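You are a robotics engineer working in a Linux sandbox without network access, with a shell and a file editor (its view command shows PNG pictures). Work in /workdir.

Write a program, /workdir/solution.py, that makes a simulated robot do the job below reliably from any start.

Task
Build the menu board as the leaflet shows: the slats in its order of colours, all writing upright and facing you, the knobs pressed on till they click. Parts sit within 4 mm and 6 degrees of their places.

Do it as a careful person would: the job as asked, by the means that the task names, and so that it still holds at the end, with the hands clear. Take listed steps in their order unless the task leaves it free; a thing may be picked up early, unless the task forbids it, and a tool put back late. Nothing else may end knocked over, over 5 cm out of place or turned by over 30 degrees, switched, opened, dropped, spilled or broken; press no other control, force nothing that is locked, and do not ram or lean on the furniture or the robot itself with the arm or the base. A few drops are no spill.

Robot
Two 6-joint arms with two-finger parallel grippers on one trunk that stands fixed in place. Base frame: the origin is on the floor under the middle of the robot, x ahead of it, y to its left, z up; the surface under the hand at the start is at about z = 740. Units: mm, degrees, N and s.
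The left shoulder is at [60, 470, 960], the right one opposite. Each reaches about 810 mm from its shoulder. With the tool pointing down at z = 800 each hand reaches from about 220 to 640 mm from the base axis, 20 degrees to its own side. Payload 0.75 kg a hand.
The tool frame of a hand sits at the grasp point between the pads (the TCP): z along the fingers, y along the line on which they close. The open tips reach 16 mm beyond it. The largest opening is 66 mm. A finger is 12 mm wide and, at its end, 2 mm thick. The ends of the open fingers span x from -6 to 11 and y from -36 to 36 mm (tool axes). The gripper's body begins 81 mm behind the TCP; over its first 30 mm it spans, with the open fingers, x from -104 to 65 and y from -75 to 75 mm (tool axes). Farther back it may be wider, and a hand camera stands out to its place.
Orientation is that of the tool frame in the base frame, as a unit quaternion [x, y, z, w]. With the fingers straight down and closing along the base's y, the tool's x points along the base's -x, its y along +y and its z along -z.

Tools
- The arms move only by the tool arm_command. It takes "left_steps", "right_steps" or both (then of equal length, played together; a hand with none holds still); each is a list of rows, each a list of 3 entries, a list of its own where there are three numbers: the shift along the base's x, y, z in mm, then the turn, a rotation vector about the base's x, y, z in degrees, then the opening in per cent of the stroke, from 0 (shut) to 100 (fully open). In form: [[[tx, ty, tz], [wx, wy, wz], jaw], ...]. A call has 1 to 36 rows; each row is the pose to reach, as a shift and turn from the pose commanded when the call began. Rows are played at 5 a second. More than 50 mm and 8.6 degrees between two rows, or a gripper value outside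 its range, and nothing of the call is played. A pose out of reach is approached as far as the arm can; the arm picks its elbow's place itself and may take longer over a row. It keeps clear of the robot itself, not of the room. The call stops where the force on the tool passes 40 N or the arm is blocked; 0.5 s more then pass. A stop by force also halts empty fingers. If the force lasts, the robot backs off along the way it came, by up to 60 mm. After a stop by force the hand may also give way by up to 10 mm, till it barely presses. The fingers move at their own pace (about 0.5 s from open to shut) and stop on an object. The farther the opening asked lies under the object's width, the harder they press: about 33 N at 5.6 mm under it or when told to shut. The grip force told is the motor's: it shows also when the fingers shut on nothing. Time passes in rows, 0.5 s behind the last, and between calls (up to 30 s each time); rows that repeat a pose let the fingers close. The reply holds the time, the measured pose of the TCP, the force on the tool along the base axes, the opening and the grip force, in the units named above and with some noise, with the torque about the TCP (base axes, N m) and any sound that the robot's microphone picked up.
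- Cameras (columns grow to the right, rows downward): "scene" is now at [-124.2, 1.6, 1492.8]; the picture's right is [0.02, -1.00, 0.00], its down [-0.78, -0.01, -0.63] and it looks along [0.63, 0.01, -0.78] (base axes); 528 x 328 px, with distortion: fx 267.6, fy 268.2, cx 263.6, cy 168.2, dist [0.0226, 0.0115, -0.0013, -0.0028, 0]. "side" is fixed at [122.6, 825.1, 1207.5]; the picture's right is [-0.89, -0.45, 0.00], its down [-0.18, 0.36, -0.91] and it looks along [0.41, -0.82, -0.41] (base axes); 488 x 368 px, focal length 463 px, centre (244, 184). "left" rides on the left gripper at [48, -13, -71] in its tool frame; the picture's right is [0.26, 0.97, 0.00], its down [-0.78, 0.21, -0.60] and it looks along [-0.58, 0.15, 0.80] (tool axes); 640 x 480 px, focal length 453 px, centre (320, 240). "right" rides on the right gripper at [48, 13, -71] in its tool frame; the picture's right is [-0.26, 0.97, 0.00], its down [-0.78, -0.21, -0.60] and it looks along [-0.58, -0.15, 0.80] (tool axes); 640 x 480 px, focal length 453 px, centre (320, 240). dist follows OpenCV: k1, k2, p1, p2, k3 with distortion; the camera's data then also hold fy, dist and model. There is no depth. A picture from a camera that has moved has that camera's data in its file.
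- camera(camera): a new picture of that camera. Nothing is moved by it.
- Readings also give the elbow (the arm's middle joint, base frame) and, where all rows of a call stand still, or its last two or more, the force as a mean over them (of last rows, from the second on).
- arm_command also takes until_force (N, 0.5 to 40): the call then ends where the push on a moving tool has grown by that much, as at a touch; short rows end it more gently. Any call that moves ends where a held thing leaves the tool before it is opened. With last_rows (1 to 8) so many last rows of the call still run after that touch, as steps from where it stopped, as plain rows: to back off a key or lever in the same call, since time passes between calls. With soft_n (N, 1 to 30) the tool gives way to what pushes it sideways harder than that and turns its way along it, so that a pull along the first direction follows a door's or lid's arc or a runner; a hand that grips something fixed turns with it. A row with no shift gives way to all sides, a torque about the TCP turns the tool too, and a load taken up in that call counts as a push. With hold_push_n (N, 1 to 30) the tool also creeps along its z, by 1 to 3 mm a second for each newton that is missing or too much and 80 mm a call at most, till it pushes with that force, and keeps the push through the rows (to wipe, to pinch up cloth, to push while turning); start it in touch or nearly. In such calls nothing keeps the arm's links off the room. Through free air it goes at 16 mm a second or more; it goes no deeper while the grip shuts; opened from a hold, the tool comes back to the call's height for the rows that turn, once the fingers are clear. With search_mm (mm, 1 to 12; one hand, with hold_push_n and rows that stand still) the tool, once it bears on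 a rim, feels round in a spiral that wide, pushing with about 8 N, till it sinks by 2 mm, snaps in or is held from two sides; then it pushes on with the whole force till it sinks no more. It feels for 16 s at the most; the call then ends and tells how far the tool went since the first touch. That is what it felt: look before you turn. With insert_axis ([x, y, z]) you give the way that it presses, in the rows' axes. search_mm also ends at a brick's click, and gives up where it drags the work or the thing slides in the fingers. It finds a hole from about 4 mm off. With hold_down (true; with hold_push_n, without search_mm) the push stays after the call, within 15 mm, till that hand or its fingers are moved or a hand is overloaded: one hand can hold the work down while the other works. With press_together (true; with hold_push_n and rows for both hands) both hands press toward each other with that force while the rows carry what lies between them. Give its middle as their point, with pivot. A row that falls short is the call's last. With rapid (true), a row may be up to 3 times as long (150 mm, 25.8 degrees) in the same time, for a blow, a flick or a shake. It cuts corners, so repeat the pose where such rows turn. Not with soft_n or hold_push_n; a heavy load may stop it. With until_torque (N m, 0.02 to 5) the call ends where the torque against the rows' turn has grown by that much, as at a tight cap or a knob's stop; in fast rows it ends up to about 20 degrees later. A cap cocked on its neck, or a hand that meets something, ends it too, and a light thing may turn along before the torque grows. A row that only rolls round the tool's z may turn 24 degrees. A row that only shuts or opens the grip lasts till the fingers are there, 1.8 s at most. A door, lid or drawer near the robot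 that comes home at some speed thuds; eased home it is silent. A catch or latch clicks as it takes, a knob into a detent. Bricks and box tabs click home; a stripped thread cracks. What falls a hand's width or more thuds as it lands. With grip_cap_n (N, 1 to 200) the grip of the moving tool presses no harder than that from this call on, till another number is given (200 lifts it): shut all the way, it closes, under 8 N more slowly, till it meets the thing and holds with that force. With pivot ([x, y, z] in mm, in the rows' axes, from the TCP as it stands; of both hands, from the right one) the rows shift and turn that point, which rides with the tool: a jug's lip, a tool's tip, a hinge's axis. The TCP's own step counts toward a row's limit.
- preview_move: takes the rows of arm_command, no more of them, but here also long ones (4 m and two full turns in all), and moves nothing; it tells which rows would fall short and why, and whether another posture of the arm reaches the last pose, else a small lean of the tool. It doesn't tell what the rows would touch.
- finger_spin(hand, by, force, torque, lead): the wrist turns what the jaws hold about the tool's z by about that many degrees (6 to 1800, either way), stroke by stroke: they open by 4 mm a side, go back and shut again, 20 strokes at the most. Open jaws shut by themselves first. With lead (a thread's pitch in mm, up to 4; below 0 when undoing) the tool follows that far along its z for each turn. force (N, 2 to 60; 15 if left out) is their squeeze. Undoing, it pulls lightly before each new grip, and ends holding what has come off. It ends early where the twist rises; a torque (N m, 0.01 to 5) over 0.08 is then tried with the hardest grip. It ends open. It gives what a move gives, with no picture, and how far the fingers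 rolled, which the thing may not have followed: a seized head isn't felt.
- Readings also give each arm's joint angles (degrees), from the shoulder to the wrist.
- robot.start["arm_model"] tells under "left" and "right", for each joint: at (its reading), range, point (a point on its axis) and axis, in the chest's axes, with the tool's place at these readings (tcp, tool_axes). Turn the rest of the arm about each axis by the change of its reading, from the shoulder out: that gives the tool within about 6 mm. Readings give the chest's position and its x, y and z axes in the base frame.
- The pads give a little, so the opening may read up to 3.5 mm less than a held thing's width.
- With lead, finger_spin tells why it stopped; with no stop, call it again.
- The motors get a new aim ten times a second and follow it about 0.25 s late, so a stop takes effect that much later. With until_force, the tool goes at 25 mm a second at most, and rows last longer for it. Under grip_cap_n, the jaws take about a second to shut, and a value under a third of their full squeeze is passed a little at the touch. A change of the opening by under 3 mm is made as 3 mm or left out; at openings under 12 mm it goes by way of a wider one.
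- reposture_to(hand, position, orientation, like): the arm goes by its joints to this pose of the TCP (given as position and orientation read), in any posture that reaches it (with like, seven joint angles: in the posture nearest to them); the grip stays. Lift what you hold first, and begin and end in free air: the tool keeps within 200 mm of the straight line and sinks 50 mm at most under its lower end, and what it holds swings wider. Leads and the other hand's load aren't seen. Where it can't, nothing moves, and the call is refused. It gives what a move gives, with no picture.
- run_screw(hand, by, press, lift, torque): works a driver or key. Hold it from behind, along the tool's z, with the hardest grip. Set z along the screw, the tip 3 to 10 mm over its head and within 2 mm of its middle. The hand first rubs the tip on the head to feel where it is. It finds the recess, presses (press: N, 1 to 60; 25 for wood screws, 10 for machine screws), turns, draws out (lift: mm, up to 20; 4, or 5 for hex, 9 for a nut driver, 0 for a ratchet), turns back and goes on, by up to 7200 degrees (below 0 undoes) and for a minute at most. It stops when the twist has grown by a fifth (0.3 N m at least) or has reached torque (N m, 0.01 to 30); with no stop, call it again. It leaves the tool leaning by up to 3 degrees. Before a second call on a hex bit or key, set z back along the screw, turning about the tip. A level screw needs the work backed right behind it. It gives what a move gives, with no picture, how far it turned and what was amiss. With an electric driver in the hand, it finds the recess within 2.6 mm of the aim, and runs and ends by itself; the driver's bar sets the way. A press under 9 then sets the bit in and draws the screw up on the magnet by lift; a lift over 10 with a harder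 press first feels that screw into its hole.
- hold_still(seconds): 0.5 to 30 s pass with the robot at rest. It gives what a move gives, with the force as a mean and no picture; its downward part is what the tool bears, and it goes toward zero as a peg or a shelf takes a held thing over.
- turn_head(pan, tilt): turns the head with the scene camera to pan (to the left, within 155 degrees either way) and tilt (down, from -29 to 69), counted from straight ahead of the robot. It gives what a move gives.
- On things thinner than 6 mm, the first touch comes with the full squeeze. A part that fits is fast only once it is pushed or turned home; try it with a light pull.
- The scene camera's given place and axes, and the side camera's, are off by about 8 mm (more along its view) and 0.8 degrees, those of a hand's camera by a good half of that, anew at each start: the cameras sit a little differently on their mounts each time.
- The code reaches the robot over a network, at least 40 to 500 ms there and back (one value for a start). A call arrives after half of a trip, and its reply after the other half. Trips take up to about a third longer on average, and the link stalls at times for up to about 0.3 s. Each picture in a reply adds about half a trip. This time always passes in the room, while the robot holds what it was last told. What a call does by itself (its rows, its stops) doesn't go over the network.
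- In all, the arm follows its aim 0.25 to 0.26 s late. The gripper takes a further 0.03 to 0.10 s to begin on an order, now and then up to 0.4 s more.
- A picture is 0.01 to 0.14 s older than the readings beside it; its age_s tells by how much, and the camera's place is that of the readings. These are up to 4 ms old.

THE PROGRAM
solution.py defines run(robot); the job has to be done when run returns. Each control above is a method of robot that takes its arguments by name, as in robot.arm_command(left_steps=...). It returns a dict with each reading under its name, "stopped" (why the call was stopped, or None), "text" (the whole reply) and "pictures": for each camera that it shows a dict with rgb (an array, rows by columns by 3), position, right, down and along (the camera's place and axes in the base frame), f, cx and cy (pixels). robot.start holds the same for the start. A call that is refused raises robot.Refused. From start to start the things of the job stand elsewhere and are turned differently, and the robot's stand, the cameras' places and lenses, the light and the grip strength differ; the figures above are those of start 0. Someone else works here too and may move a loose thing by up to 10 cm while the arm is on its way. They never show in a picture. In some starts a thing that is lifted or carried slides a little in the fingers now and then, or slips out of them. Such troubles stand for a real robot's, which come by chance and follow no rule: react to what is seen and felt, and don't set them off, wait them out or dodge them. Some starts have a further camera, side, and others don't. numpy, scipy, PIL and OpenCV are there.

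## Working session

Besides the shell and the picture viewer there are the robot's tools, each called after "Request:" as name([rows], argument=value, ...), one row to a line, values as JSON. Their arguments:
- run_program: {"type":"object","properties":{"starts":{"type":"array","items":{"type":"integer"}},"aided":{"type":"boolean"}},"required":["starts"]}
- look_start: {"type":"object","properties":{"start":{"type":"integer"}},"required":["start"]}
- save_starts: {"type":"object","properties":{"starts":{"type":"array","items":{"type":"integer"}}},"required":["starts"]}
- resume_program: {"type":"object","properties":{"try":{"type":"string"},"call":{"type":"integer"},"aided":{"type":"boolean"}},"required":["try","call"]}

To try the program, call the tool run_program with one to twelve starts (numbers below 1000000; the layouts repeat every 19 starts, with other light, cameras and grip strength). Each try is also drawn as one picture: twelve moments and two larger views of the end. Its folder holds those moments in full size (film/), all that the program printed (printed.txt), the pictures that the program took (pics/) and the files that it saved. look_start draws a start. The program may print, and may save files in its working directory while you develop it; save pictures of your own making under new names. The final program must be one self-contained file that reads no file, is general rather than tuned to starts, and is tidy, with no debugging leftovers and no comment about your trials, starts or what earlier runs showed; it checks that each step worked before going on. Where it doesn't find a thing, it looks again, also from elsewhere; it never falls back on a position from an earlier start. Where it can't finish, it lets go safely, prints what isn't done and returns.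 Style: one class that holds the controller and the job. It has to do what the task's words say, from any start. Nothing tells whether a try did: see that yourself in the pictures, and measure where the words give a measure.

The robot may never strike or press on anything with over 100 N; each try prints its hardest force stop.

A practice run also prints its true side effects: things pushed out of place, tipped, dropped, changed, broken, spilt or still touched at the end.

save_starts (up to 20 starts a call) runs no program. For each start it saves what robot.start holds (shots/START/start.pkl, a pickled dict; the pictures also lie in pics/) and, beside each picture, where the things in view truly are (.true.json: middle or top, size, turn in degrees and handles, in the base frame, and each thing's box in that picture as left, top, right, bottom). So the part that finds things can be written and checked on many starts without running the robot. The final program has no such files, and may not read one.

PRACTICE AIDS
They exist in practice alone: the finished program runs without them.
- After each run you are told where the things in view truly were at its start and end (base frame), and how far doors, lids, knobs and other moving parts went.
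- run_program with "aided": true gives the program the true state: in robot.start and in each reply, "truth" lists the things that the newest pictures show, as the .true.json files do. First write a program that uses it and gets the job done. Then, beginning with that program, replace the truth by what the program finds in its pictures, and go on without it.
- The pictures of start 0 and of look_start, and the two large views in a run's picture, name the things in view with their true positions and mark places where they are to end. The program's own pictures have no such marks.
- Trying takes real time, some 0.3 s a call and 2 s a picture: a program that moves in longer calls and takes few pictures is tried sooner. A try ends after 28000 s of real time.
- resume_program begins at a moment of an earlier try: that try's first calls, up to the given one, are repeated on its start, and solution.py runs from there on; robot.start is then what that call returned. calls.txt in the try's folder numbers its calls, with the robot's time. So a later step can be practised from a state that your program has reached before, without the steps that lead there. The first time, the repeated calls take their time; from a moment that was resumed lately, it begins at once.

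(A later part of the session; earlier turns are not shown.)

View /tmp/a.png

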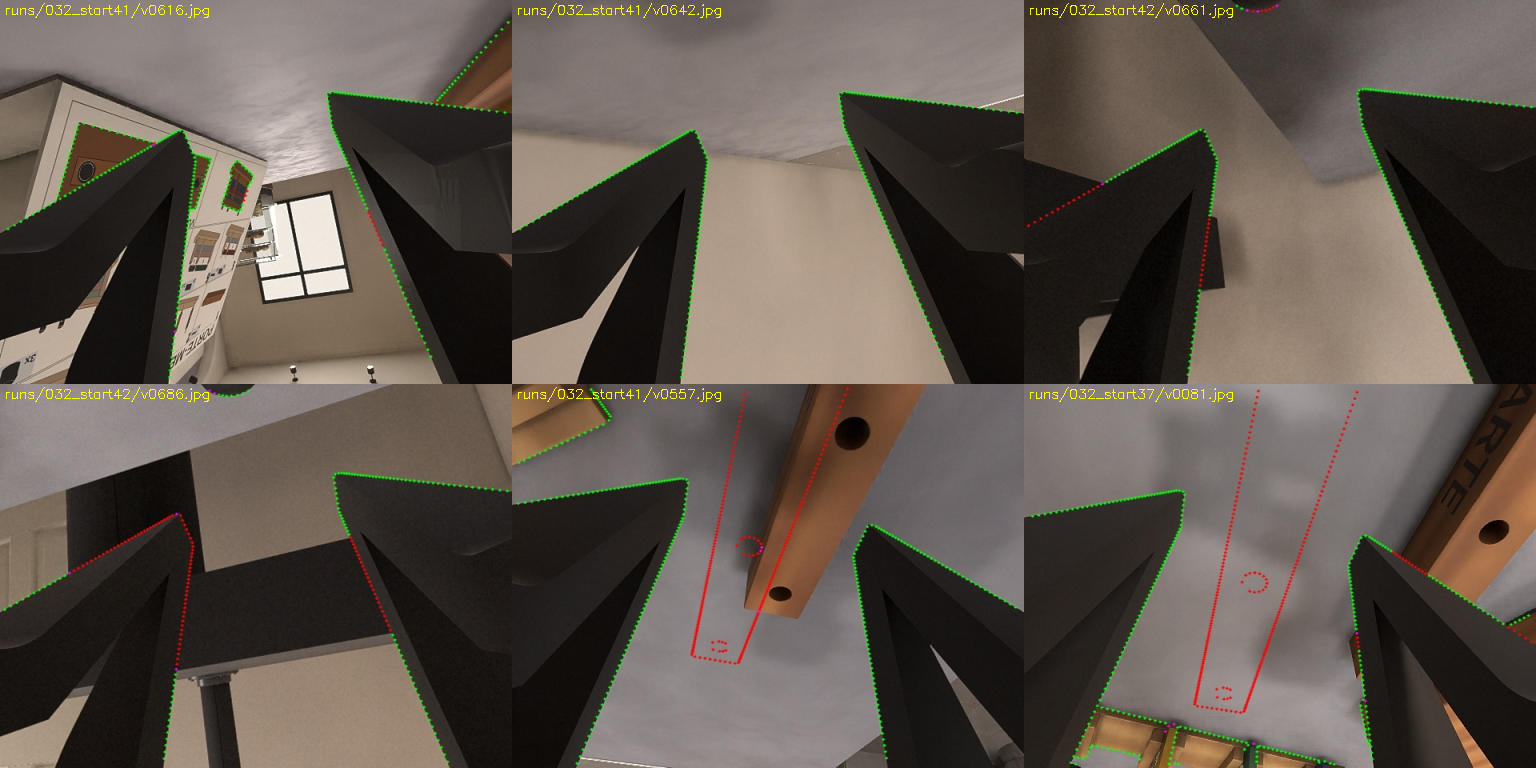

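```bash
cd /workdir; wc -l src/*.py; cat src/a_geo.py
```

```text
  467 src/a_geo.py
  206 src/b_est.py
  210 src/c_find.py
  204 src/d_move.py
  264 src/e_hand.py
  255 src/f_foot.py
    4 src/z_run.py
 1610 total
"""Builds the menu board: foot, three posts, four pairs of slats, top rail and three knobs.

The parts' known shapes are fitted to the outlines in the pictures. One Kalman filter holds the parts' places together
with the errors of both arms and of the cameras, so every picture also calibrates the robot. Moves are planned against
these estimates and corrected for the joints' friction. Lengths are in mm, angles in radians unless a name says otherwise.
"""
import collections
import contextlib
import itertools
from types import SimpleNamespace

import cv2
import numpy as np
from scipy.sparse.csgraph import dijkstra
from scipy.spatial import ConvexHull
from scipy.spatial.distance import cdist
from scipy.spatial.transform import Rotation

DEG = np.pi / 180
X, Y, Z = np.eye(3)
TABLE = 740.0
WOOD, YELLOW, BLUE, RED, GREEN, TINTED, DARK, PLAIN = range(8)
COLOURS = {YELLOW: "yellow", BLUE: "blue", RED: "red", GREEN: "green"}
HOLES = (-124.0, 45.0, 124.0)
SLOTS = (-90.0, -30.0, 30.0, 90.0)
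PADS, TIPS = (3.0, 0.0, 10.0), (3.6, 0.0, 17.5)  # the middle of the pads and of the fingertips in the tool frame
STANDS = {"foot": 15, "rail": 13, "knob": 13, "leaflet": 39}
BOTTOM = {"post": -93, "dish": -16, "price": -16, "rail": -13, "knob": -13}
BANDS = [[(x, -0.1, z - 0.16 * (x + 213)) for x in range(-228, -197, 3)] for z in (-8.2, 0.8, 9.8, 18.8)]  # the slats in the leaflet's last drawing
RIM = {"post": 15, "dish": 144, "price": 144, "rail": 181, "knob": 181}  # where a part first meets its seat, over the foot's middle


class Record(SimpleNamespace):
    """Named values, compared by identity."""
    __eq__, __hash__ = object.__eq__, object.__hash__


class Failed(Exception):
    """A step did not work."""


# ---------------------------------------------------------------- frames

def rot(vector):
    return Rotation.from_rotvec(vector).as_matrix()


def rotvec(R):
    return Rotation.from_matrix(R).as_rotvec()


def frame(p=(0, 0, 0), R=np.eye(3)):
    """Homogeneous frame(s); p and R may be stacks."""
    p = np.asarray(p, float)
    T = np.zeros(np.broadcast_shapes(p.shape[:-1], R.shape[:-2]) + (4, 4))
    T[..., :3, :3], T[..., :3, 3], T[..., 3, 3] = R, p, 1
    return T


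def turn(axis, angle):
    return frame(R=rot(np.multiply.outer(angle, axis)))


def inv(T):
    R = np.swapaxes(T[..., :3, :3], -1, -2)
    return frame(-(R @ T[..., :3, 3:])[..., 0], R)


def apply(T, points):
    return np.asarray(points, float) @ np.swapaxes(T[..., :3, :3], -1, -2) + T[..., None, :3, 3]


def adjoint(T):
    """Takes a small shift and turn in T's own axes to a twist about the base origin."""
    R = T[:3, :3]
    return np.block([[R, np.cross(T[:3, 3], R.T).T], [np.zeros((3, 3)), R]])


def apart(A, B):
    """Distance and angle between two frames."""
    return np.linalg.norm(A[:3, 3] - B[:3, 3]), np.linalg.norm(rotvec(A[:3, :3] @ B[:3, :3].T))


def between(A, B, share):
    """Frames on the straight way from A to B."""
    share = np.asarray(share, float)[:, None]
    return frame(A[:3, 3] + share * (B - A)[:3, 3], rot(share * rotvec(B[:3, :3] @ A[:3, :3].T)) @ A[:3, :3])


def heading(T):
    return np.arctan2(T[1, 0], T[0, 0])


def wrap(angle):
    return (angle + np.pi) % (2 * np.pi) - np.pi


def spread(shift, degrees):
    """Standard deviations of a pose along and about its own axes."""
    return np.r_[np.broadcast_to(shift, 3), np.broadcast_to(degrees, 3) * DEG]


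# ---------------------------------------------------------------- shapes

def solid(points, paint):
    points = np.array(points, float)
    hull = ConvexHull(points)
    faces = hull.equations
    edges = [(*np.delete(hull.simplices[f], k), f, g) for f, near in enumerate(hull.neighbors)
             for k, g in enumerate(near) if g > f and faces[f, :3] @ faces[g, :3] < 0.99999]
    middle = (points.min(0) + points.max(0)) / 2
    return Record(points=points, faces=faces, edges=np.array(edges), planes=np.unique(faces.round(6), axis=0), paint=paint,
                  middle=middle, half=points.max(0) - middle, radius=np.linalg.norm(points - middle, axis=1).max())


def box(x, y, z, paint, bevel=0.0):
    corners = np.array(list(itertools.product(x, y, z)), float)
    if bevel:
        inward = np.sign(corners.mean(0) - corners) * bevel
        corners = np.vstack([corners + inward * axes for axes in 1 - np.eye(3)])
    return solid(corners, paint)


def round_solid(profile, paint, x=0.0):
    angles = np.arange(16) * np.pi / 8
    return solid([(x + r * np.cos(a), r * np.sin(a), z) for r, z in profile for a in angles], paint)


def shape(kind, paint=None):
    """The convex solids of a thing in its own frame: x along its length, z up, the writing towards -y."""
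    if kind == "foot":
        return [box((-150, 150), (-45, 45), (-15, 15), WOOD, 1.5)] + [box((x - 6.7, x + 6.7), (-9.5, 9.5), (15, 15.05), DARK) for x in HOLES]
    if kind == "rail":
        return [box((-140, 140), (-14, 14), (-13, 13), WOOD, 0.4)] + [round_solid([(5.2, 13), (5.2, 13.05)], DARK, x) for x in HOLES]
    if kind == "post":
        cheek = ((12, -73), (12, 55.8), (5.5, 55.8), (3.75, 49.8), (3.75, -73))
        return [solid([(x, side * y, z) for x in (-12, 12) for y, z in cheek], WOOD) for side in (-1, 1)] + [
            box((-5.5, 5.5), (-3.75, 3.75), (-73, 55.8), WOOD), round_solid([(4, 55.8), (4, 91), (2.5, 93)], WOOD),
            box((-6, 6), (-9, 9), (-93, -73), WOOD)]
    if kind == "knob":
        return [round_solid([(10.35, -13), (10.35, -2.7)], DARK), round_solid([(10.35, -2.7), (11.25, 3.2), (9.4, 10), (3, 12.6)], DARK)]
    if kind in ("dish", "price"):
        half = 77.5 if kind == "dish" else 32.5
        return [box((-half, half), (-3, 3), (-16, 16), paint)]
    if kind == "leaflet":
        drawings = (itertools.product((-90.7, 90.7), (-27.8, 27.8)), ((-242.3, 35.5), (-160.3, 23.8), (-162.7, -17.2), (-241.7, -7.2)),
                    ((-250, -19.8), (-249.7, -12.8), (-242, -6.5), (-154, -16.8), (-154.3, -24.5), (-164.7, -34.5)))
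        return [box((-314, 106), (0, 120), (-45.5, 251.5), PLAIN)] + [solid([(x, y, z) for x, z in corners for y in (-0.05, 0)], WOOD) for corners in drawings]
    if kind == "post rack":
        return [box((-28, 28), (-110, 110), (0, 26), WOOD)]
    width = (-54.2, 54.2) if kind == "dish rack" else (-22.5, 22.5)
    return [box(width, (-115, 115), (0, 5), paint)] + [box(width, (y - 11.65, y + 11.65), (5, 15.2), paint) for y in SLOTS]


def corners_of(solids):
    points = np.vstack([body.points for body in solids])
    return np.array(list(itertools.product(*zip(points.min(0), points.max(0)))))


def standing(kind):
    """A thing's frame when it stands on a spot of the table."""
    return frame(STANDS.get(kind, 0) * Z) @ turn(X, -30 * DEG * (kind == "leaflet"))


def fan(point, turns, leans):
    """Frames at a point that look down, turned about the vertical and leant about their y (degrees)."""
    return np.array([frame(point, rot(a * DEG * Z) @ rot((180 + lean) * DEG * Y)) for a in turns for lean in leans])


def holds(kind):
    """Ways to hold a thing: the frames between the pads in its own frame, a cost for each, and the width held."""
    if kind == "post":
        pads = fan((0, 0, 32), (0, 90, 180, 270), range(-60, 61, 10))
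        return pads, 20 * np.abs(pads[:, 0, 1]), 24
    if kind == "knob":  # leant the other way, the camera would look along the knob, whose flank then mirrors the table
        return fan((0, 0, 3), range(0, 360, 15), range(-50, 1, 10)), 0, 22
    if kind == "rail":
        pads = np.vstack([fan((x, 0, z), (0, 180), range(-60, 61, 10)) for x in (0, -15, 15) for z in (2, 6)])
        return pads, 2 * np.abs(pads[:, 0, 3]) + 2 * (pads[:, 2, 3] - 2), 28
    pads = np.vstack([fan((x, 0, 10.5), (0, 180), range(-40, 41, 5)) for x in ((0, -20, 20) if kind == "dish" else (0,))])
    return pads, 0.2 * np.abs(pads[:, 0, 3]), 6


def on_table(x, y, yaw, height):
    return frame(np.stack(np.broadcast_arrays(x, y, TABLE + height), -1)) @ turn(Z, yaw)


def wheeled(pose, end, drive, spin):
    """The foot's x, y and yaw after the held end has moved it as friction allows: along itself, or round a point past its middle."""
    x, y, yaw = pose
    ahead, back = drive - 65 * end, 65 * end
    return x + ahead * np.cos(yaw) + back * np.cos(yaw + spin), y + ahead * np.sin(yaw) + back * np.sin(yaw + spin), yaw + spin


def finger_shapes(gap):
    """Both fingers in the tool frame: a wedge each, and the bulge at its root."""
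    wedge = [(x, y, 17.5) for x in (-1.4, 8.6) for y in (0.05, 1.75)] + [(-21.9, 5.75, -40), (-21.9, 26.9, -40), (24.85, 5.75, -40), (20.15, 26.9, -40)]
    bulge = [(x, y, z) for x, z in ((24, -40), (27, -45), (27, -52), (20, -62), (-24, -62), (-24, -40)) for y in (5.5, 42)]
    return [solid([(x, side * (gap / 2 + y), z) for x, y, z in points], paint)
            for side in (-1, 1) for points, paint in ((wedge, DARK), (bulge, PLAIN))]


def chain(start, end):
    """Overlapping balls (x, y, z, radius) from one ball to another."""
    start, end = np.array(start, float), np.array(end, float)
    length, balls, share = np.linalg.norm((end - start)[:3]), [end], 0.0
    while share < 1:
        balls.append(start + share * (end - start))
        share += max(1.1 * balls[-1][3], 3.5) / length
    return balls


def gripper_balls(gap, side):
    """The gripper with its two cameras, as balls in the tool frame."""
    finger = sum((chain((x, 1.2, 15.5, 1.6), root) for x, root in (
        (0, (-17, 10, -40, 5.5)), (0, (-17, 22, -40, 5.5)), (7.2, (20, 10, -40, 5.5)), (7.2, (16, 22, -40, 5.5)), (3.6, (1.5, 16, -40, 11)))), [])
    finger = np.array(finger + chain((-14, 15, -51, 12), (16, 15, -51, 12)) + chain((-13, 31, -53, 12), (15, 31, -53, 12))) + (0, gap / 2, 0, 0)
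    half = chain((-9, 0, -78, 16), (-9, 60, -78, 16)) + chain((9, 0, -78, 16), (9, 60, -78, 16)) + chain((-82, 7, -106, 23), (-30, 5, -125, 15))
    body = chain((-6, 0, -112, 34), (-6, 0, -200, 38)) + chain((54, 13 * side, -73, 15), (20, 0, -97, 7))
    return np.vstack([np.vstack([finger, half]) * (1, mirror, 1, 1) for mirror in (-1, 1)] + body)


def thing_balls(solids):
    """Balls along the edges of the box round a thing."""
    lines = [np.linspace(a, b, int(np.abs(a - b).max() / 9) + 2) for a, b in itertools.combinations(corners_of(solids), 2) if (a != b).sum() == 1]
    return np.pad(np.unique(np.vstack(lines), axis=0), ((0, 0), (0, 1)), constant_values=1)


def carried(T, balls):
    """The balls, given in the frame(s) T, in the room."""
    centres = apply(T, balls[:, :3])
    return np.concatenate([centres, np.broadcast_to(balls[:, 3:], centres.shape[:-1] + (1,))], -1)


# ---------------------------------------------------------------- pictures

def camera_frame(data):
    return frame(data["position"], Rotation.from_matrix(np.column_stack([data["right"], data["down"], data["along"]])).as_matrix())


def ramp(value, low, high):
    return np.clip((value - low) / (high - low), 0, 1)


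def colour_cast(view):
    """Log colour ratios of the table's grey; nan where little of it shows."""
    spots = grid(range(280, 700, 5), range(-520, 460, 5))
    pixels = pixels_at(view, np.moveaxis(cv2.blur(view.rgb, (3, 3)), 2, 0), spots[in_picture(view, *project(view, spots))]).T + 4
    ratios = np.log(pixels[:, ::2] / pixels[:, 1:2])[pixels.mean(1) > 60]
    grey = np.zeros(2)
    for radius in (0.25, 0.12, 0.07, 0.07):
        near = np.linalg.norm(ratios - grey, axis=1) < radius
        grey = np.median(ratios[near], axis=0) if near.sum() > 100 else np.full(2, np.nan)
    return grey


def paint_maps(rgb, grey):
    """For each paint, how much each pixel looks like it."""
    image = cv2.GaussianBlur(rgb, (0, 0), 0.8) + 4
    u = np.log(image[..., 0] / image[..., 1]) - np.float32(grey[0])
    v = np.log(image[..., 2] / image[..., 1]) - np.float32(grey[1])
    light = image.mean(2)
    strength, hue = np.hypot(u, v) * ramp(light, 10, 34), np.degrees(np.arctan2(v, u))
    bands = ((-51, 18, 0.2, 0.36), (-80, 11, 0.4, 0.6), (125, 35, 0.08, 0.2), (-8, 22, 0.25, 0.45), (-135, 32, 0.15, 0.3))
    maps = [ramp(np.abs((hue - middle + 180) % 360 - 180), half + 4, half - 4) * ramp(strength, low, high) for middle, half, low, high in bands]
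    tinted = cv2.dilate(np.max(maps, axis=0), np.ones((3, 3)))
    return np.stack(maps + [tinted, -np.log(light) / 0.7]).astype(np.float32)


def project(view, points):
    """Pixels and depths of points."""
    local = (points - view.T[:3, 3]) @ view.T[:3, :3]
    x, y = np.moveaxis(local[..., :2] / np.maximum(local[..., 2:], 1.0), -1, 0)
    if view.dist is not None:
        k1, k2, p1, p2, k3 = view.dist
        r2 = np.minimum(x * x + y * y, 3)
        gain = 1 + r2 * (k1 + r2 * (k2 + r2 * k3))
        x, y = x * gain + 2 * p1 * x * y + p2 * (r2 + 2 * x * x), y * gain + p1 * (r2 + 2 * y * y) + 2 * p2 * x * y
    return np.stack([x, y], -1) * view.f + view.centre, local[..., 2]


def pixel_motion(view, points):
    """How the points' pixels move under a twist about the base origin, (n, 2, 6)."""
    local = (points - view.T[:3, 3]) @ view.T[:3, :3]
    slope = (view.T[:3, :2].T - (local[:, :2] / local[:, 2:])[:, :, None] * view.T[:3, 2]) * (view.f / local[:, 2:])[:, :, None]
    return np.concatenate([slope, np.cross(points[:, None], slope)], 2)


def in_picture(view, px, depth, border=5):
    return (depth > 20) & (px >= border).all(-1) & (px < np.array(view.size) - border).all(-1)


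def pixels_at(view, image, points):
    column, row = project(view, points)[0].round().astype(int).T
    return image[..., row, column]


def cast(eye, rays, placed):
    """Distance (in ray lengths) and index of the first solid that each ray meets."""
    nearest, which = np.full(len(rays), np.inf), np.full(len(rays), -1)
    unit = rays / np.linalg.norm(rays, axis=1, keepdims=True)
    for k, (body, T) in enumerate(placed):
        origin = (eye - T[:3, 3]) @ T[:3, :3]
        towards = T[:3, :3] @ (body.middle - origin)
        i = np.flatnonzero(towards @ towards - np.maximum(unit @ towards, 0) ** 2 < body.radius ** 2)
        if len(i):
            slope = rays[i] @ (T[:3, :3] @ body.planes[:, :3].T)
            t = -(body.planes[:, :3] @ origin + body.planes[:, 3]) / np.where(np.abs(slope) < 1e-9, 1e-9, slope)
            enter, leave = np.where(slope < 0, t, -np.inf).max(1), np.where(slope >= 0, t, np.inf).min(1)
            hit = (enter < leave) & (enter > 0) & (enter < nearest[i])
            nearest[i[hit]], which[i[hit]] = enter[hit], k
    return nearest, which


def behind_balls(eye, points, balls, beyond=0.0):
    """Which points are covered by one of the balls (x, y, z, radius) that lies less than `beyond` past them."""
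    rays = points - eye
    length = np.linalg.norm(rays, axis=-1, keepdims=True)
    towards = balls[:, :3] - eye
    along = (rays / length) @ towards.T
    return (((towards ** 2).sum(1) - along ** 2 < balls[:, 3] ** 2) & (along > 0) & (along < length + beyond)).any(-1)


def some(edges, chosen):
    return Record(**{name: value[chosen] for name, value in vars(edges).items()})


def outline(view, placed, spacing, border=5):
    """Points, `spacing` pixels apart, on the visible outlines where a solid stands against another paint."""
    eye, rows = view.T[:3, 3], [np.zeros((0, 7))]
    for k, (body, T) in enumerate(placed):
        facing = body.faces[:, :3] @ ((eye - T[:3, 3]) @ T[:3, :3]) + body.faces[:, 3] > 0
        rim = body.edges[facing[body.edges[:, 2]] != facing[body.edges[:, 3]]]
        if body.paint == PLAIN or not len(rim):
            continue
        corners = apply(T, body.points) - eye
        a, b = corners[rim[:, 0]], corners[rim[:, 1]]
        side = np.cross(a, b)
        size = np.linalg.norm(side, axis=1) + 1e-9
        pixels = view.f[0] * size / np.linalg.norm(a + b, axis=1) * 2 / np.maximum((a + b) @ view.T[:3, 2] / 2, 40)
        count = (pixels / spacing + np.arange(len(rim)) * 0.618 % 1).astype(int)
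        i = np.repeat(np.arange(len(rim)), count)
        share = (np.arange(len(i)) - (np.cumsum(count) - count)[i] + 0.5) / count[i]
        side *= (-np.sign(side @ (corners.mean(0))) / size)[:, None]
        rows.append(np.column_stack([eye + a[i] + share[:, None] * (b - a)[i], side[i], np.full(len(i), k)]))
    rows = np.vstack(rows)
    px, depth = project(view, rows[:, :3])
    shown = in_picture(view, px, depth, border)
    rows, depth = rows[shown], depth[shown]
    points, side, index = rows[:, :3], rows[:, 3:6], rows[:, 6].astype(int)
    normal = side @ view.T[:3, :2]
    normal /= np.linalg.norm(normal, axis=1, keepdims=True)
    pixel = side * (depth / view.f[0])[:, None]
    paints = np.array([body.paint for body, _ in placed] + [-1])
    _, inner = cast(eye, points - 1.5 * pixel - eye, placed)
    distance, outer = cast(eye, points + 3 * pixel - eye, placed)
    edges = Record(points=points, normal=normal, solid=index, paint=paints[index], depth=depth)
    return some(edges, (inner == index) & (distance > 0.97) & (paints[outer] != paints[index]))


def contrast(view, edges, px, width):
    """How much more of its paint lies just inside than just outside of each outline point, for stacks of trial pixels."""
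    def paint_at(where):
        column, row = (np.clip(where[..., k] + 0.5, 0, view.size[k] - 1).astype(int) for k in (0, 1))
        return view.maps[edges.paint, row, column]
    return np.clip(paint_at(px - width * edges.normal) - paint_at(px + width * edges.normal), -0.5, 1)


def scan(view, placed, spots, turns, width):
    """How well solids that are placed round the origin fit the picture, when moved to each spot with each turn."""
    distance = np.linalg.norm(spots - view.T[:3, 3], axis=1).mean()
    cells = np.unique((spots - spots.min(0)) // (distance / 3.5), axis=0, return_inverse=True)[1].ravel()
    scores = np.zeros((len(spots), len(turns)))
    for cell, k in itertools.product(range(cells.max() + 1), range(len(turns))):
        middle = spots[cells == cell].mean(0)
        there = frame(middle, rot(turns[k] * Z))
        edges = outline(view, [(body, there @ T) for body, T in placed], view.spacing / 1.5, -300)
        edges = some(edges, slice(None, None, len(edges.paint) // 110 + 1))
        px, depth = project(view, edges.points + (spots[cells == cell] - middle)[:, None])
        fit = contrast(view, edges, px, max(width * view.f[0] / distance, 1.3)) * in_picture(view, px, depth)
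        scores[cells == cell, k] = fit.sum(1) / max(len(edges.paint), 6)
    return scores


def grid(xs, ys, z=TABLE):
    return np.array(list(itertools.product(xs, ys, [z])), float)


def edge_offsets(view, edges, px, reach):
    """How far along its normal, within `reach` pixels, each outline point finds its edge; nan where there is none."""
    def sample(image, where):
        where = where.astype(np.float32)
        return cv2.remap(image, where[..., 0], where[..., 1], cv2.INTER_LINEAR, borderMode=cv2.BORDER_REPLICATE)
    span = np.ceil(reach.max()) + 4
    steps = np.arange(-span, span + 0.1, 0.5)
    line = px[:, None] + steps[:, None] * edges.normal[:, None]
    profile = np.zeros(line.shape[:2], np.float32)
    for paint in np.unique(edges.paint):
        profile[edges.paint == paint] = sample(view.maps[paint], line[edges.paint == paint])
    broad, sharp = np.zeros_like(profile), np.zeros_like(profile)
    broad[:, 4:-4], sharp[:, 2:-2] = profile[:, :-8] - profile[:, 8:], profile[:, :-4] - profile[:, 4:]
    share = steps / reach[:, None]
    best = ((np.minimum(broad, 1) + 0.5 * np.minimum(sharp, 1)) * (1 - 0.3 * share ** 2) * (np.abs(share) <= 1)).argmax(1).clip(7, len(steps) - 8)
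    each = np.arange(len(best))
    window = line[each[:, None], best[:, None] + np.arange(-5, 6)]
    tangent = edges.normal[:, None, ::-1] * (1, -1)
    colours = sum(sample(view.rgb, window + k * tangent) for k in (-1.5, 0, 1.5)) / 3
    change = colours[:, :2].mean(1) - colours[:, -2:].mean(1)
    slope = np.einsum("nkc,nc->nk", colours[:, :-1] - colours[:, 1:], change)
    slope = np.maximum(slope - 0.35 * slope.max(1, keepdims=True), 0)
    offset = steps[best] + 0.5 * (slope @ (np.arange(10) - 4.5)) / (slope.sum(1) + 1e-6)
    return np.where((broad[each, best] > 0.4) & (np.linalg.norm(change, axis=1) > 8), offset, np.nan)


# ---------------------------------------------------------------- arms

UPPER_ARM, FOREARM, HAND = 305.9, 300.0, 199.8
CROOK = np.arctan2(60, 300)
LOWEST = np.array([-150, -95, 22, -170, 9, -171]) * DEG
HIGHEST = np.array([150, 67, 155, 170, 121, 171]) * DEG
SWEEP = np.array([520, 480, 380, 220, 220, 110])  # mm that the gripper goes per radian of each joint
PARKED = np.array([0, -25, 110, 0, 85, 0]) * DEG


def forward(q, stretch=(0, 0)):
    """For joint angles (n, 6): the tool frames, and a point on and the direction of each joint's axis, from the shoulder."""
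    links = ((Z, 0 * Z), (Y, (UPPER_ARM + stretch[0]) * np.array([np.sin(CROOK), 0, np.cos(CROOK)])),
             (Y, (FOREARM + stretch[1]) * Z), (Z, 0 * Z), (Y, 0 * Z), (Z, HAND * Z))
    R, p, points, axes = np.eye(3), np.zeros((len(q), 3)), [], []
    for angle, (axis, link) in zip(q.T, links):
        R = R @ rot(angle[:, None] * axis)
        points.append(p)
        axes.append(R @ axis)
        p = p + R @ link
    return frame(p, R), np.stack(points, 1), np.stack(axes, 1)


def inverse(T, stretch=(0, 0)):
    """Joint angles, elbow up, for tool frames (n, 4, 4) given from the shoulder; out of reach, the arm is straight."""
    upper, fore = UPPER_ARM + stretch[0], FOREARM + stretch[1]
    wrist = T[:, :3, 3] - HAND * T[:, :3, 2]
    waist, far = np.arctan2(wrist[:, 1], wrist[:, 0]), np.linalg.norm(wrist, axis=1)
    slope = np.arccos(wrist[:, 2] / far)
    raised = slope - np.arccos(np.clip((upper ** 2 + far ** 2 - fore ** 2) / (2 * upper * far), -1, 1)) - CROOK
    lowered = slope + np.arccos(np.clip((fore ** 2 + far ** 2 - upper ** 2) / (2 * fore * far), -1, 1))
    M = rot(-lowered[:, None] * Y) @ rot(-waist[:, None] * Z) @ T[:, :3, :3]
    return np.column_stack([waist, raised, lowered - raised, np.arctan2(M[:, 1, 2], M[:, 0, 2]),
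                            np.arccos(np.clip(M[:, 2, 2], -1, 1)), np.arctan2(M[:, 2, 1], -M[:, 2, 0])])


def weight_levers(q):
    """The lever (in metres) of the hand's weight about each joint."""
    T, points, axes = forward(q)
    return -np.cross(axes, apply(T, [(-10, 0, -120)]) - points)[..., 2] / 1000


def slack(q):
    """The angle left to the nearest joint limit."""
    return np.minimum(q - LOWEST, HIGHEST - q).min(-1)


def strain(q):
    """A cost for postures near a limit, a straight elbow or a straight wrist."""
    near = np.maximum(np.array([10, 10, 25, 15, 25, 15]) - np.minimum(q - LOWEST, HIGHEST - q) / DEG, 0)
    return 0.05 * (near ** 2).sum(-1)
```

```bash
cd /workdir; cat src/e_hand.py
```

```text
    # ------------------------------------------------------------ handling

    def look(self, hand=None):
        return self.study(self.picture(hand))

    def park(self, hand):
        if np.abs(hand.q - PARKED).max() > 6 * DEG:
            self.travel(hand, PARKED)

    def way_to_move(self, thing, base, places, entry, spare):
        """The best plan, or None, to take the thing to one of the `places` on `base`, which it enters from `entry` mm above,
        with `spare` mm of room and as many degrees left to the joints."""
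        pads, price, width = holds(thing.kind)
        goals = self.where(base) @ places
        start, grips, slat = self.where(thing), pads @ frame(np.negative(PADS)), thing in self.slats
        heights = np.linspace(entry + (55 if slat else 30), 0, 24 if slat else 4)
        needed = heights > entry - 32 if slat else heights >= 0
        options = []
        for hand in self.hands:
            over = self.joints(hand, (frame(np.outer(heights[needed][[0, -1]], Z))[:, None, None] @ goals[:, None] @ grips).reshape(-1, 4, 4))
            over = over.reshape(2, len(goals), -1, 6)
            for skew in {"post": [0], "rail": range(-16, 17, 4)}.get(thing.kind, range(-8, 9, 4)):
                takes = start @ pads @ turn(X, skew * DEG) @ frame(np.negative(PADS))
                q = np.array([self.joints(hand, frame(lift * Z) @ takes) for lift in (0, 45)])
                cost = (strain(q).sum(0) + strain(over).sum(0)) / 4 + 3 * abs(skew) + 50 * (1 + grips[:, 2, 2]) + price
                cost = cost + self.random.uniform(0, 4 * self.setbacks, len(grips))
                options += [(cost[k, i], hand, k, i, takes[i], q[:, i]) for k, i in np.argwhere(np.minimum(slack(q).min(0), slack(over).min(0)) > spare * DEG)]
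        best, at_goal, at_start = None, {}, {}
        for cost, hand, k, i, take, q in sorted(options, key=lambda option: option[0])[:600]:
            if best and cost > best.cost:
                break
            if q.tobytes() not in at_start:
                at_start[q.tobytes()] = self.clearance(hand, q, width + 18, laden=False, alone=True).min()
            room_at_start = at_start[q.tobytes()]
            if room_at_start > spare and (hand, k, i) not in at_goal:
                column = self.joints(hand, frame(np.outer(heights, Z)) @ goals[k] @ grips[i])
                room = self.clearance(hand, column, width + 9, [thing], laden=False, alone=True)
                at_goal[hand, k, i] = np.minimum.accumulate(np.where(slack(column) > 0, room, 0))
            if room_at_start > spare and at_goal[hand, k, i][needed][-1] > 3:
                low = heights[at_goal[hand, k, i] > 3][-1]
                cost += 0.5 * low + 1.5 * max(7 - room_at_start, 0)
                if not best or cost < best.cost:
                    best = Record(cost=cost, thing=thing, hand=hand, base=base, place=places[k], grip=grips[i], take=inv(start) @ take,
                                  width=width, entry=entry, top=heights[0], low=low)
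        return best

    def spot(self, view, thing):
        """Matches a thing near where it was; it, or what it stands in, may have been nudged.
        Where it shows next to no outline itself, the things that it is together with stand in for it."""
        root = thing.parent or thing
        for shift, angle in ((1.5, 0.7), (8, 4)):
            self.loosen(root, spread((shift, shift, 0), (0, 0, angle)))
            plain = self.study(view).matched.get(thing, (0, 0))[1] > 25
            if any(self.saw(view, member) for member in ([thing] if plain else self.group(root))):
                return
        root.sure = thing.sure = False
        raise Failed(f"the {thing.kind} isn't where it was")

    def close_on(self, hand, thing, grip, width, opening):
        """Brings the open hand down on the thing, looking on the way, and shuts it."""
        self.set_gap(hand, opening)
        hover = 85 if thing.kind == "post" else 55
        self.travel(hand, self.joints(hand, (frame(hover * Z) @ self.where(thing) @ grip)[None])[0], 15)
        self.loosen(thing, spread((1, 0.5, 0), (0, 0, 0.4)))
        for height in (hover - 28, 11):
            self.spot(self.picture(hand), thing)
            self.glide(hand, frame(height * Z) @ self.where(thing) @ grip)
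        self.glide(hand, self.where(thing) @ grip, learn=thing is not self.foot)
        self.set_gap(hand, 0)
        if not self.grips(hand, width):
            raise Failed(f"the fingers missed the {thing.kind}")

    @staticmethod
    def grips(hand, width):
        return -3.5 < hand.gap - width < 2.5

    def take(self, plan):
        """Closes the hand on the thing and lifts it."""
        hand, thing = plan.hand, plan.thing
        self.close_on(hand, thing, plan.take, plan.width, plan.width + 18)
        tool, rack = self.where(hand.tool), thing.parent
        plan.home = rack, inv(self.where(rack)) @ self.where(thing)
        self.attach(thing, hand.tool, self.squared(inv(tool) @ self.where(thing), plan.grip), spread(0.2, 0.2))
        self.loosen(thing, spread((1, 0.2, 1), (0.2, 1, 0.3)), tool @ frame(PADS))
        if rack:
            self.loosen(rack, spread((2.5, 2.5, 0), (0, 0, 1.2)))
        hand.load, hand.plan, self.heard = thing, plan, ""
        self.rise(hand, 45)
        self.check_load(hand)

    @staticmethod
    def squared(pose, grip):
        """The pose in the hand that a thing at `pose` takes once the flat pads have centred it."""
        error = frame(np.negative(PADS)) @ pose @ grip @ frame(PADS)
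        return frame(PADS) @ frame(error[:3, 3] * (1, 0, 1), rot(rotvec(error[:3, :3]) * Y)) @ frame(np.negative(PADS)) @ inv(grip)

    def check_load(self, hand):
        """Feels that the thing is still held, and looks how it sits in the fingers now. A long slide must fit clearly better than none."""
        view, thing = self.picture(hand), hand.load
        if not self.grips(hand, hand.plan.width):
            raise Failed(f"the {thing.kind} has slipped out")

        def good_after(slide, pivot):
            self.loosen(thing, spread((slide, 0.05, slide), (0.05, pivot, 0.05)), self.where(hand.tool) @ frame(PADS))
            return self.study(view).matched.get(thing, (0,))[0]
        unmoved = good_after(0.4, 0.7)
        for slide, pivot in ((3, 4), (13 if thing.kind == "post" else 7, 10)):
            if not self.saw(view, thing):
                before = self.x.copy(), self.P.copy(), dict(view.matched)
                if good_after(slide, pivot) < 1.3 * unmoved + 4 or not self.saw(view, thing):
                    self.x, self.P, view.matched = before
        return view

    def over(self, plan, height):
        """The tool's frame that brings its load so high over its place."""
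        return frame(height * Z) @ self.where(plan.base) @ plan.place @ inv(self.where(plan.thing)) @ self.where(plan.hand.tool)

    def feel_way(self, hand, goal, entry, aside):
        """Sinks the load in small steps, kept over its seat; tells whether it went past the rim."""
        thing, bottom = hand.load, frame(BOTTOM[hand.load.kind] * Z)
        rim = (goal @ bottom)[:3, 3] + (*aside, entry)
        ordered = (self.where(thing) @ bottom)[2, 3] - rim[2]
        for _ in range(16):
            T = self.where(thing) @ bottom
            error = T[:3, 3] - rim
            if error[2] < -3.5 or (ordered < -6 and error[2] < -2.2):
                return True
            if ordered < -7:
                break
            step = 0.6 if 1 < error[2] < 4.5 and np.hypot(*error[:2]) > 0.7 else 2.2
            yaw = 0.0 if thing.kind == "knob" else wrap(heading(goal) - heading(T))
            self.inch(hand, T[:3, 3], (*(-0.65 * error[:2]), -step), 0.6 * yaw)
            ordered = min(ordered, max(error[2], 0) + 2) - step if error[2] > 1.5 else ordered - step
        return False

    def seat(self, plan):
        """Lowers the load into its place, trying a little aside where it meets the rim."""
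        hand, thing, base = plan.hand, plan.thing, plan.base
        if thing in self.slats:
            self.glide(hand, self.over(plan, plan.entry + 43))
        for attempt in range(10):
            self.glide(hand, self.over(plan, plan.entry + 16))
            self.check_load(hand)
            self.glide(hand, self.over(plan, plan.entry + 8))
            aside = self.where(base)[:2, :2] @ (0.7 * np.sqrt(attempt) * np.array([1.3 * np.cos(2.6 * attempt), 0.8 * np.sin(2.6 * attempt)]))
            if self.feel_way(hand, self.where(base) @ plan.place, plan.entry, aside):
                self.check_load(hand)
                T = inv(self.where(base) @ plan.place) @ self.where(thing)
                if T[2, 2] > np.cos(2.5 * DEG) and T[2, 3] < plan.entry - 1.5:
                    self.glide(hand, self.over(plan, plan.low or -3), step=5, learn=False)
                    return
            self.rise(hand, 22)
            self.check_load(hand)
        base.sure = False
        raise Failed(f"the {thing.kind} doesn't go in")

    def lay_flat(self, thing):
        """The thing is now taken to stand on the table where it is."""
        T = self.where(thing)
        self.attach(thing, None, on_table(T[0, 3], T[1, 3], heading(T), STANDS[thing.kind]), spread((3, 3, 0.1), (0.05, 0.05, 2 * (thing not in self.knobs))))

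    def sight(self, thing, hand, limit=np.inf):
        """Looks at a thing from where the hand is, then from elsewhere; tells whether it is within `limit` mm of where it was left."""
        for attempt in range(3):
            view = self.view_of(apply(self.where(thing), corners_of(thing.solids)), 200, low=25) if attempt else self.look(hand)
            x, y, z = self.x[thing.slot][:3]
            if self.saw(view, thing) and max(abs(x), abs(y), z) < limit:
                return
        (thing.parent or thing).sure = False
        raise Failed(f"the {thing.kind} isn't where it was put")

    def carry(self, plan):
        """Takes a part to its place, which is on the foot, in a rack or on the table."""
        hand, thing, base = plan.hand, plan.thing, plan.base
        self.park(self.other(hand))
        if not hand.load:
            self.take(plan)
        self.travel(hand, self.joints(hand, self.over(plan, plan.top)[None])[0], 15)
        view = self.check_load(hand)
        if base:
            shown = [self.saw(view, member) for member in self.group(base) if view.matched.get(member, (0, 0))[1] > 25]
            if shown and not any(shown):
                self.spot(view, base)
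            self.seat(plan)
        else:
            for height in (10, -2):
                self.glide(hand, self.over(plan, height), step=5, learn=height > 0)
        self.set_gap(hand, plan.width + 9)
        hand.load = None
        if base:
            self.attach(thing, base, plan.place, spread((0.6, 0.5, 3), (0.3, 0.7, 1.5 if thing.kind == "post" else 0.2)))
        else:
            self.lay_flat(thing)
        self.rise(hand, plan.top - plan.low)
        if base is not self.foot:
            self.sight(thing, hand)

    def rise(self, hand, height):
        """Raises the hand straight, as far as the arm reaches."""
        frames = frame(np.outer(np.linspace(0, height, int(height / 12) + 2)[1:], Z)) @ self.where(hand.tool)
        path = self.joints(hand, frames)
        path = path[np.minimum.accumulate(slack(path)) > -3 * DEG]
        if len(path):
            self.follow(hand, path, learn=False)

    def check_fit(self, thing):
        """Sees that a part which has been let go on the foot sits in its place."""
        self.sight(thing, min(self.hands, key=lambda hand: apart(self.where(hand.tool), self.where(thing))[0]), 3)
        self.attach(thing, self.foot, thing.pose, spread((0.5, 0.4, 0.2), (0.15, 0.15, 1.5 if thing.kind == "post" else 0.2)))
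        self.fitted.append(thing)

    def put_back(self, hand):
        """Returns the load to where it came from."""
        plan = hand.plan
        plan.base, plan.place = plan.home
        plan.entry = {"post": 20, "dish": 10, "price": 10}.get(plan.thing.kind, 0)
        plan.top, plan.low = plan.entry + 55, 0
        self.carry(plan)

    def set_down(self, hand):
        """Lowers the load onto whatever is under it, and lets go."""
        path = self.joints(hand, frame(np.outer(np.arange(0, -400, -4), Z)) @ self.where(hand.tool))
        path = path[np.minimum.accumulate(np.minimum(self.clearance(hand, path), slack(path))) > 0]
        if len(path):
            self.follow(hand, path[(len(path) - 1) % 4::4])
        self.set_gap(hand, hand.gap + 10)
        self.attach(hand.load, None, self.where(hand.load), spread(0, 0))
        hand.load = None
        self.rise(hand, 60)

    def press(self, knob):
        """Pushes on a knob with shut fingertips, harder step by step, and tells whether it clicked."""
        pads = fan((0, 0, 12.6), range(0, 360, 15), range(-40, 41, 10))
        corner = np.c_[TIPS[0] - 5 * np.sign(pads[:, 2, 0].round(3)), np.tile(TIPS[1:], (len(pads), 1))]
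        tools, options = pads @ frame(-corner), []
        for hand in self.hands:
            q = np.array([self.joints(hand, frame(height * Z) @ self.where(knob) @ tools) for height in (-10, 40)])
            free = (slack(q).min(0) > 2 * DEG) & (self.clearance(hand, q[1], 0, alone=True) > 15)
            cost = strain(q).mean(0) + 150 * (1 + tools[:, 2, 2]) + self.random.uniform(0, 4 * self.setbacks, len(tools))
            options += [(cost[i], hand, tools[i], corner[i]) for i in np.flatnonzero(free)]
        if not options:
            raise Failed("no hand can press the knob")
        _, hand, tool, tip = min(options, key=lambda option: option[0])
        self.park(self.other(hand))
        self.set_gap(hand, 0)
        self.travel(hand, self.joints(hand, (frame(35 * Z) @ self.where(knob) @ tool)[None])[0], 15)
        self.look(hand)
        for height in (10, 1):
            self.glide(hand, frame(height * Z) @ self.where(knob) @ tool, step=5, learn=height > 5)
        touch, commands = self.where(hand.tool), []
        while not self.heard and len(commands) < 16 and np.linalg.norm(self.reading[hand.name + "_ft_force"]) < 37:
            now = self.where(hand.tool)
            error = (apply(now, [tip]) - apply(touch, [tip]))[0]
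            commands.append(hand.command)
            about = frame(apply(hand.command, [tip])[0])
            self.send(hand, [frame((-0.8 * error[0], -0.8 * error[1], -4)) @ about @ frame(R=rot(0.6 * rotvec(touch[:3, :3] @ now[:3, :3].T))) @ inv(about) @ hand.command] * 3)
            print("   press", len(commands), error, self.reading[hand.name + "_ft_force"], self.heard)
        self.send(hand, commands[::-1])
        self.rise(hand, 40)
        if not self.heard and self.setbacks < 3:
            raise Failed("a knob didn't click")
        return bool(self.heard)
```

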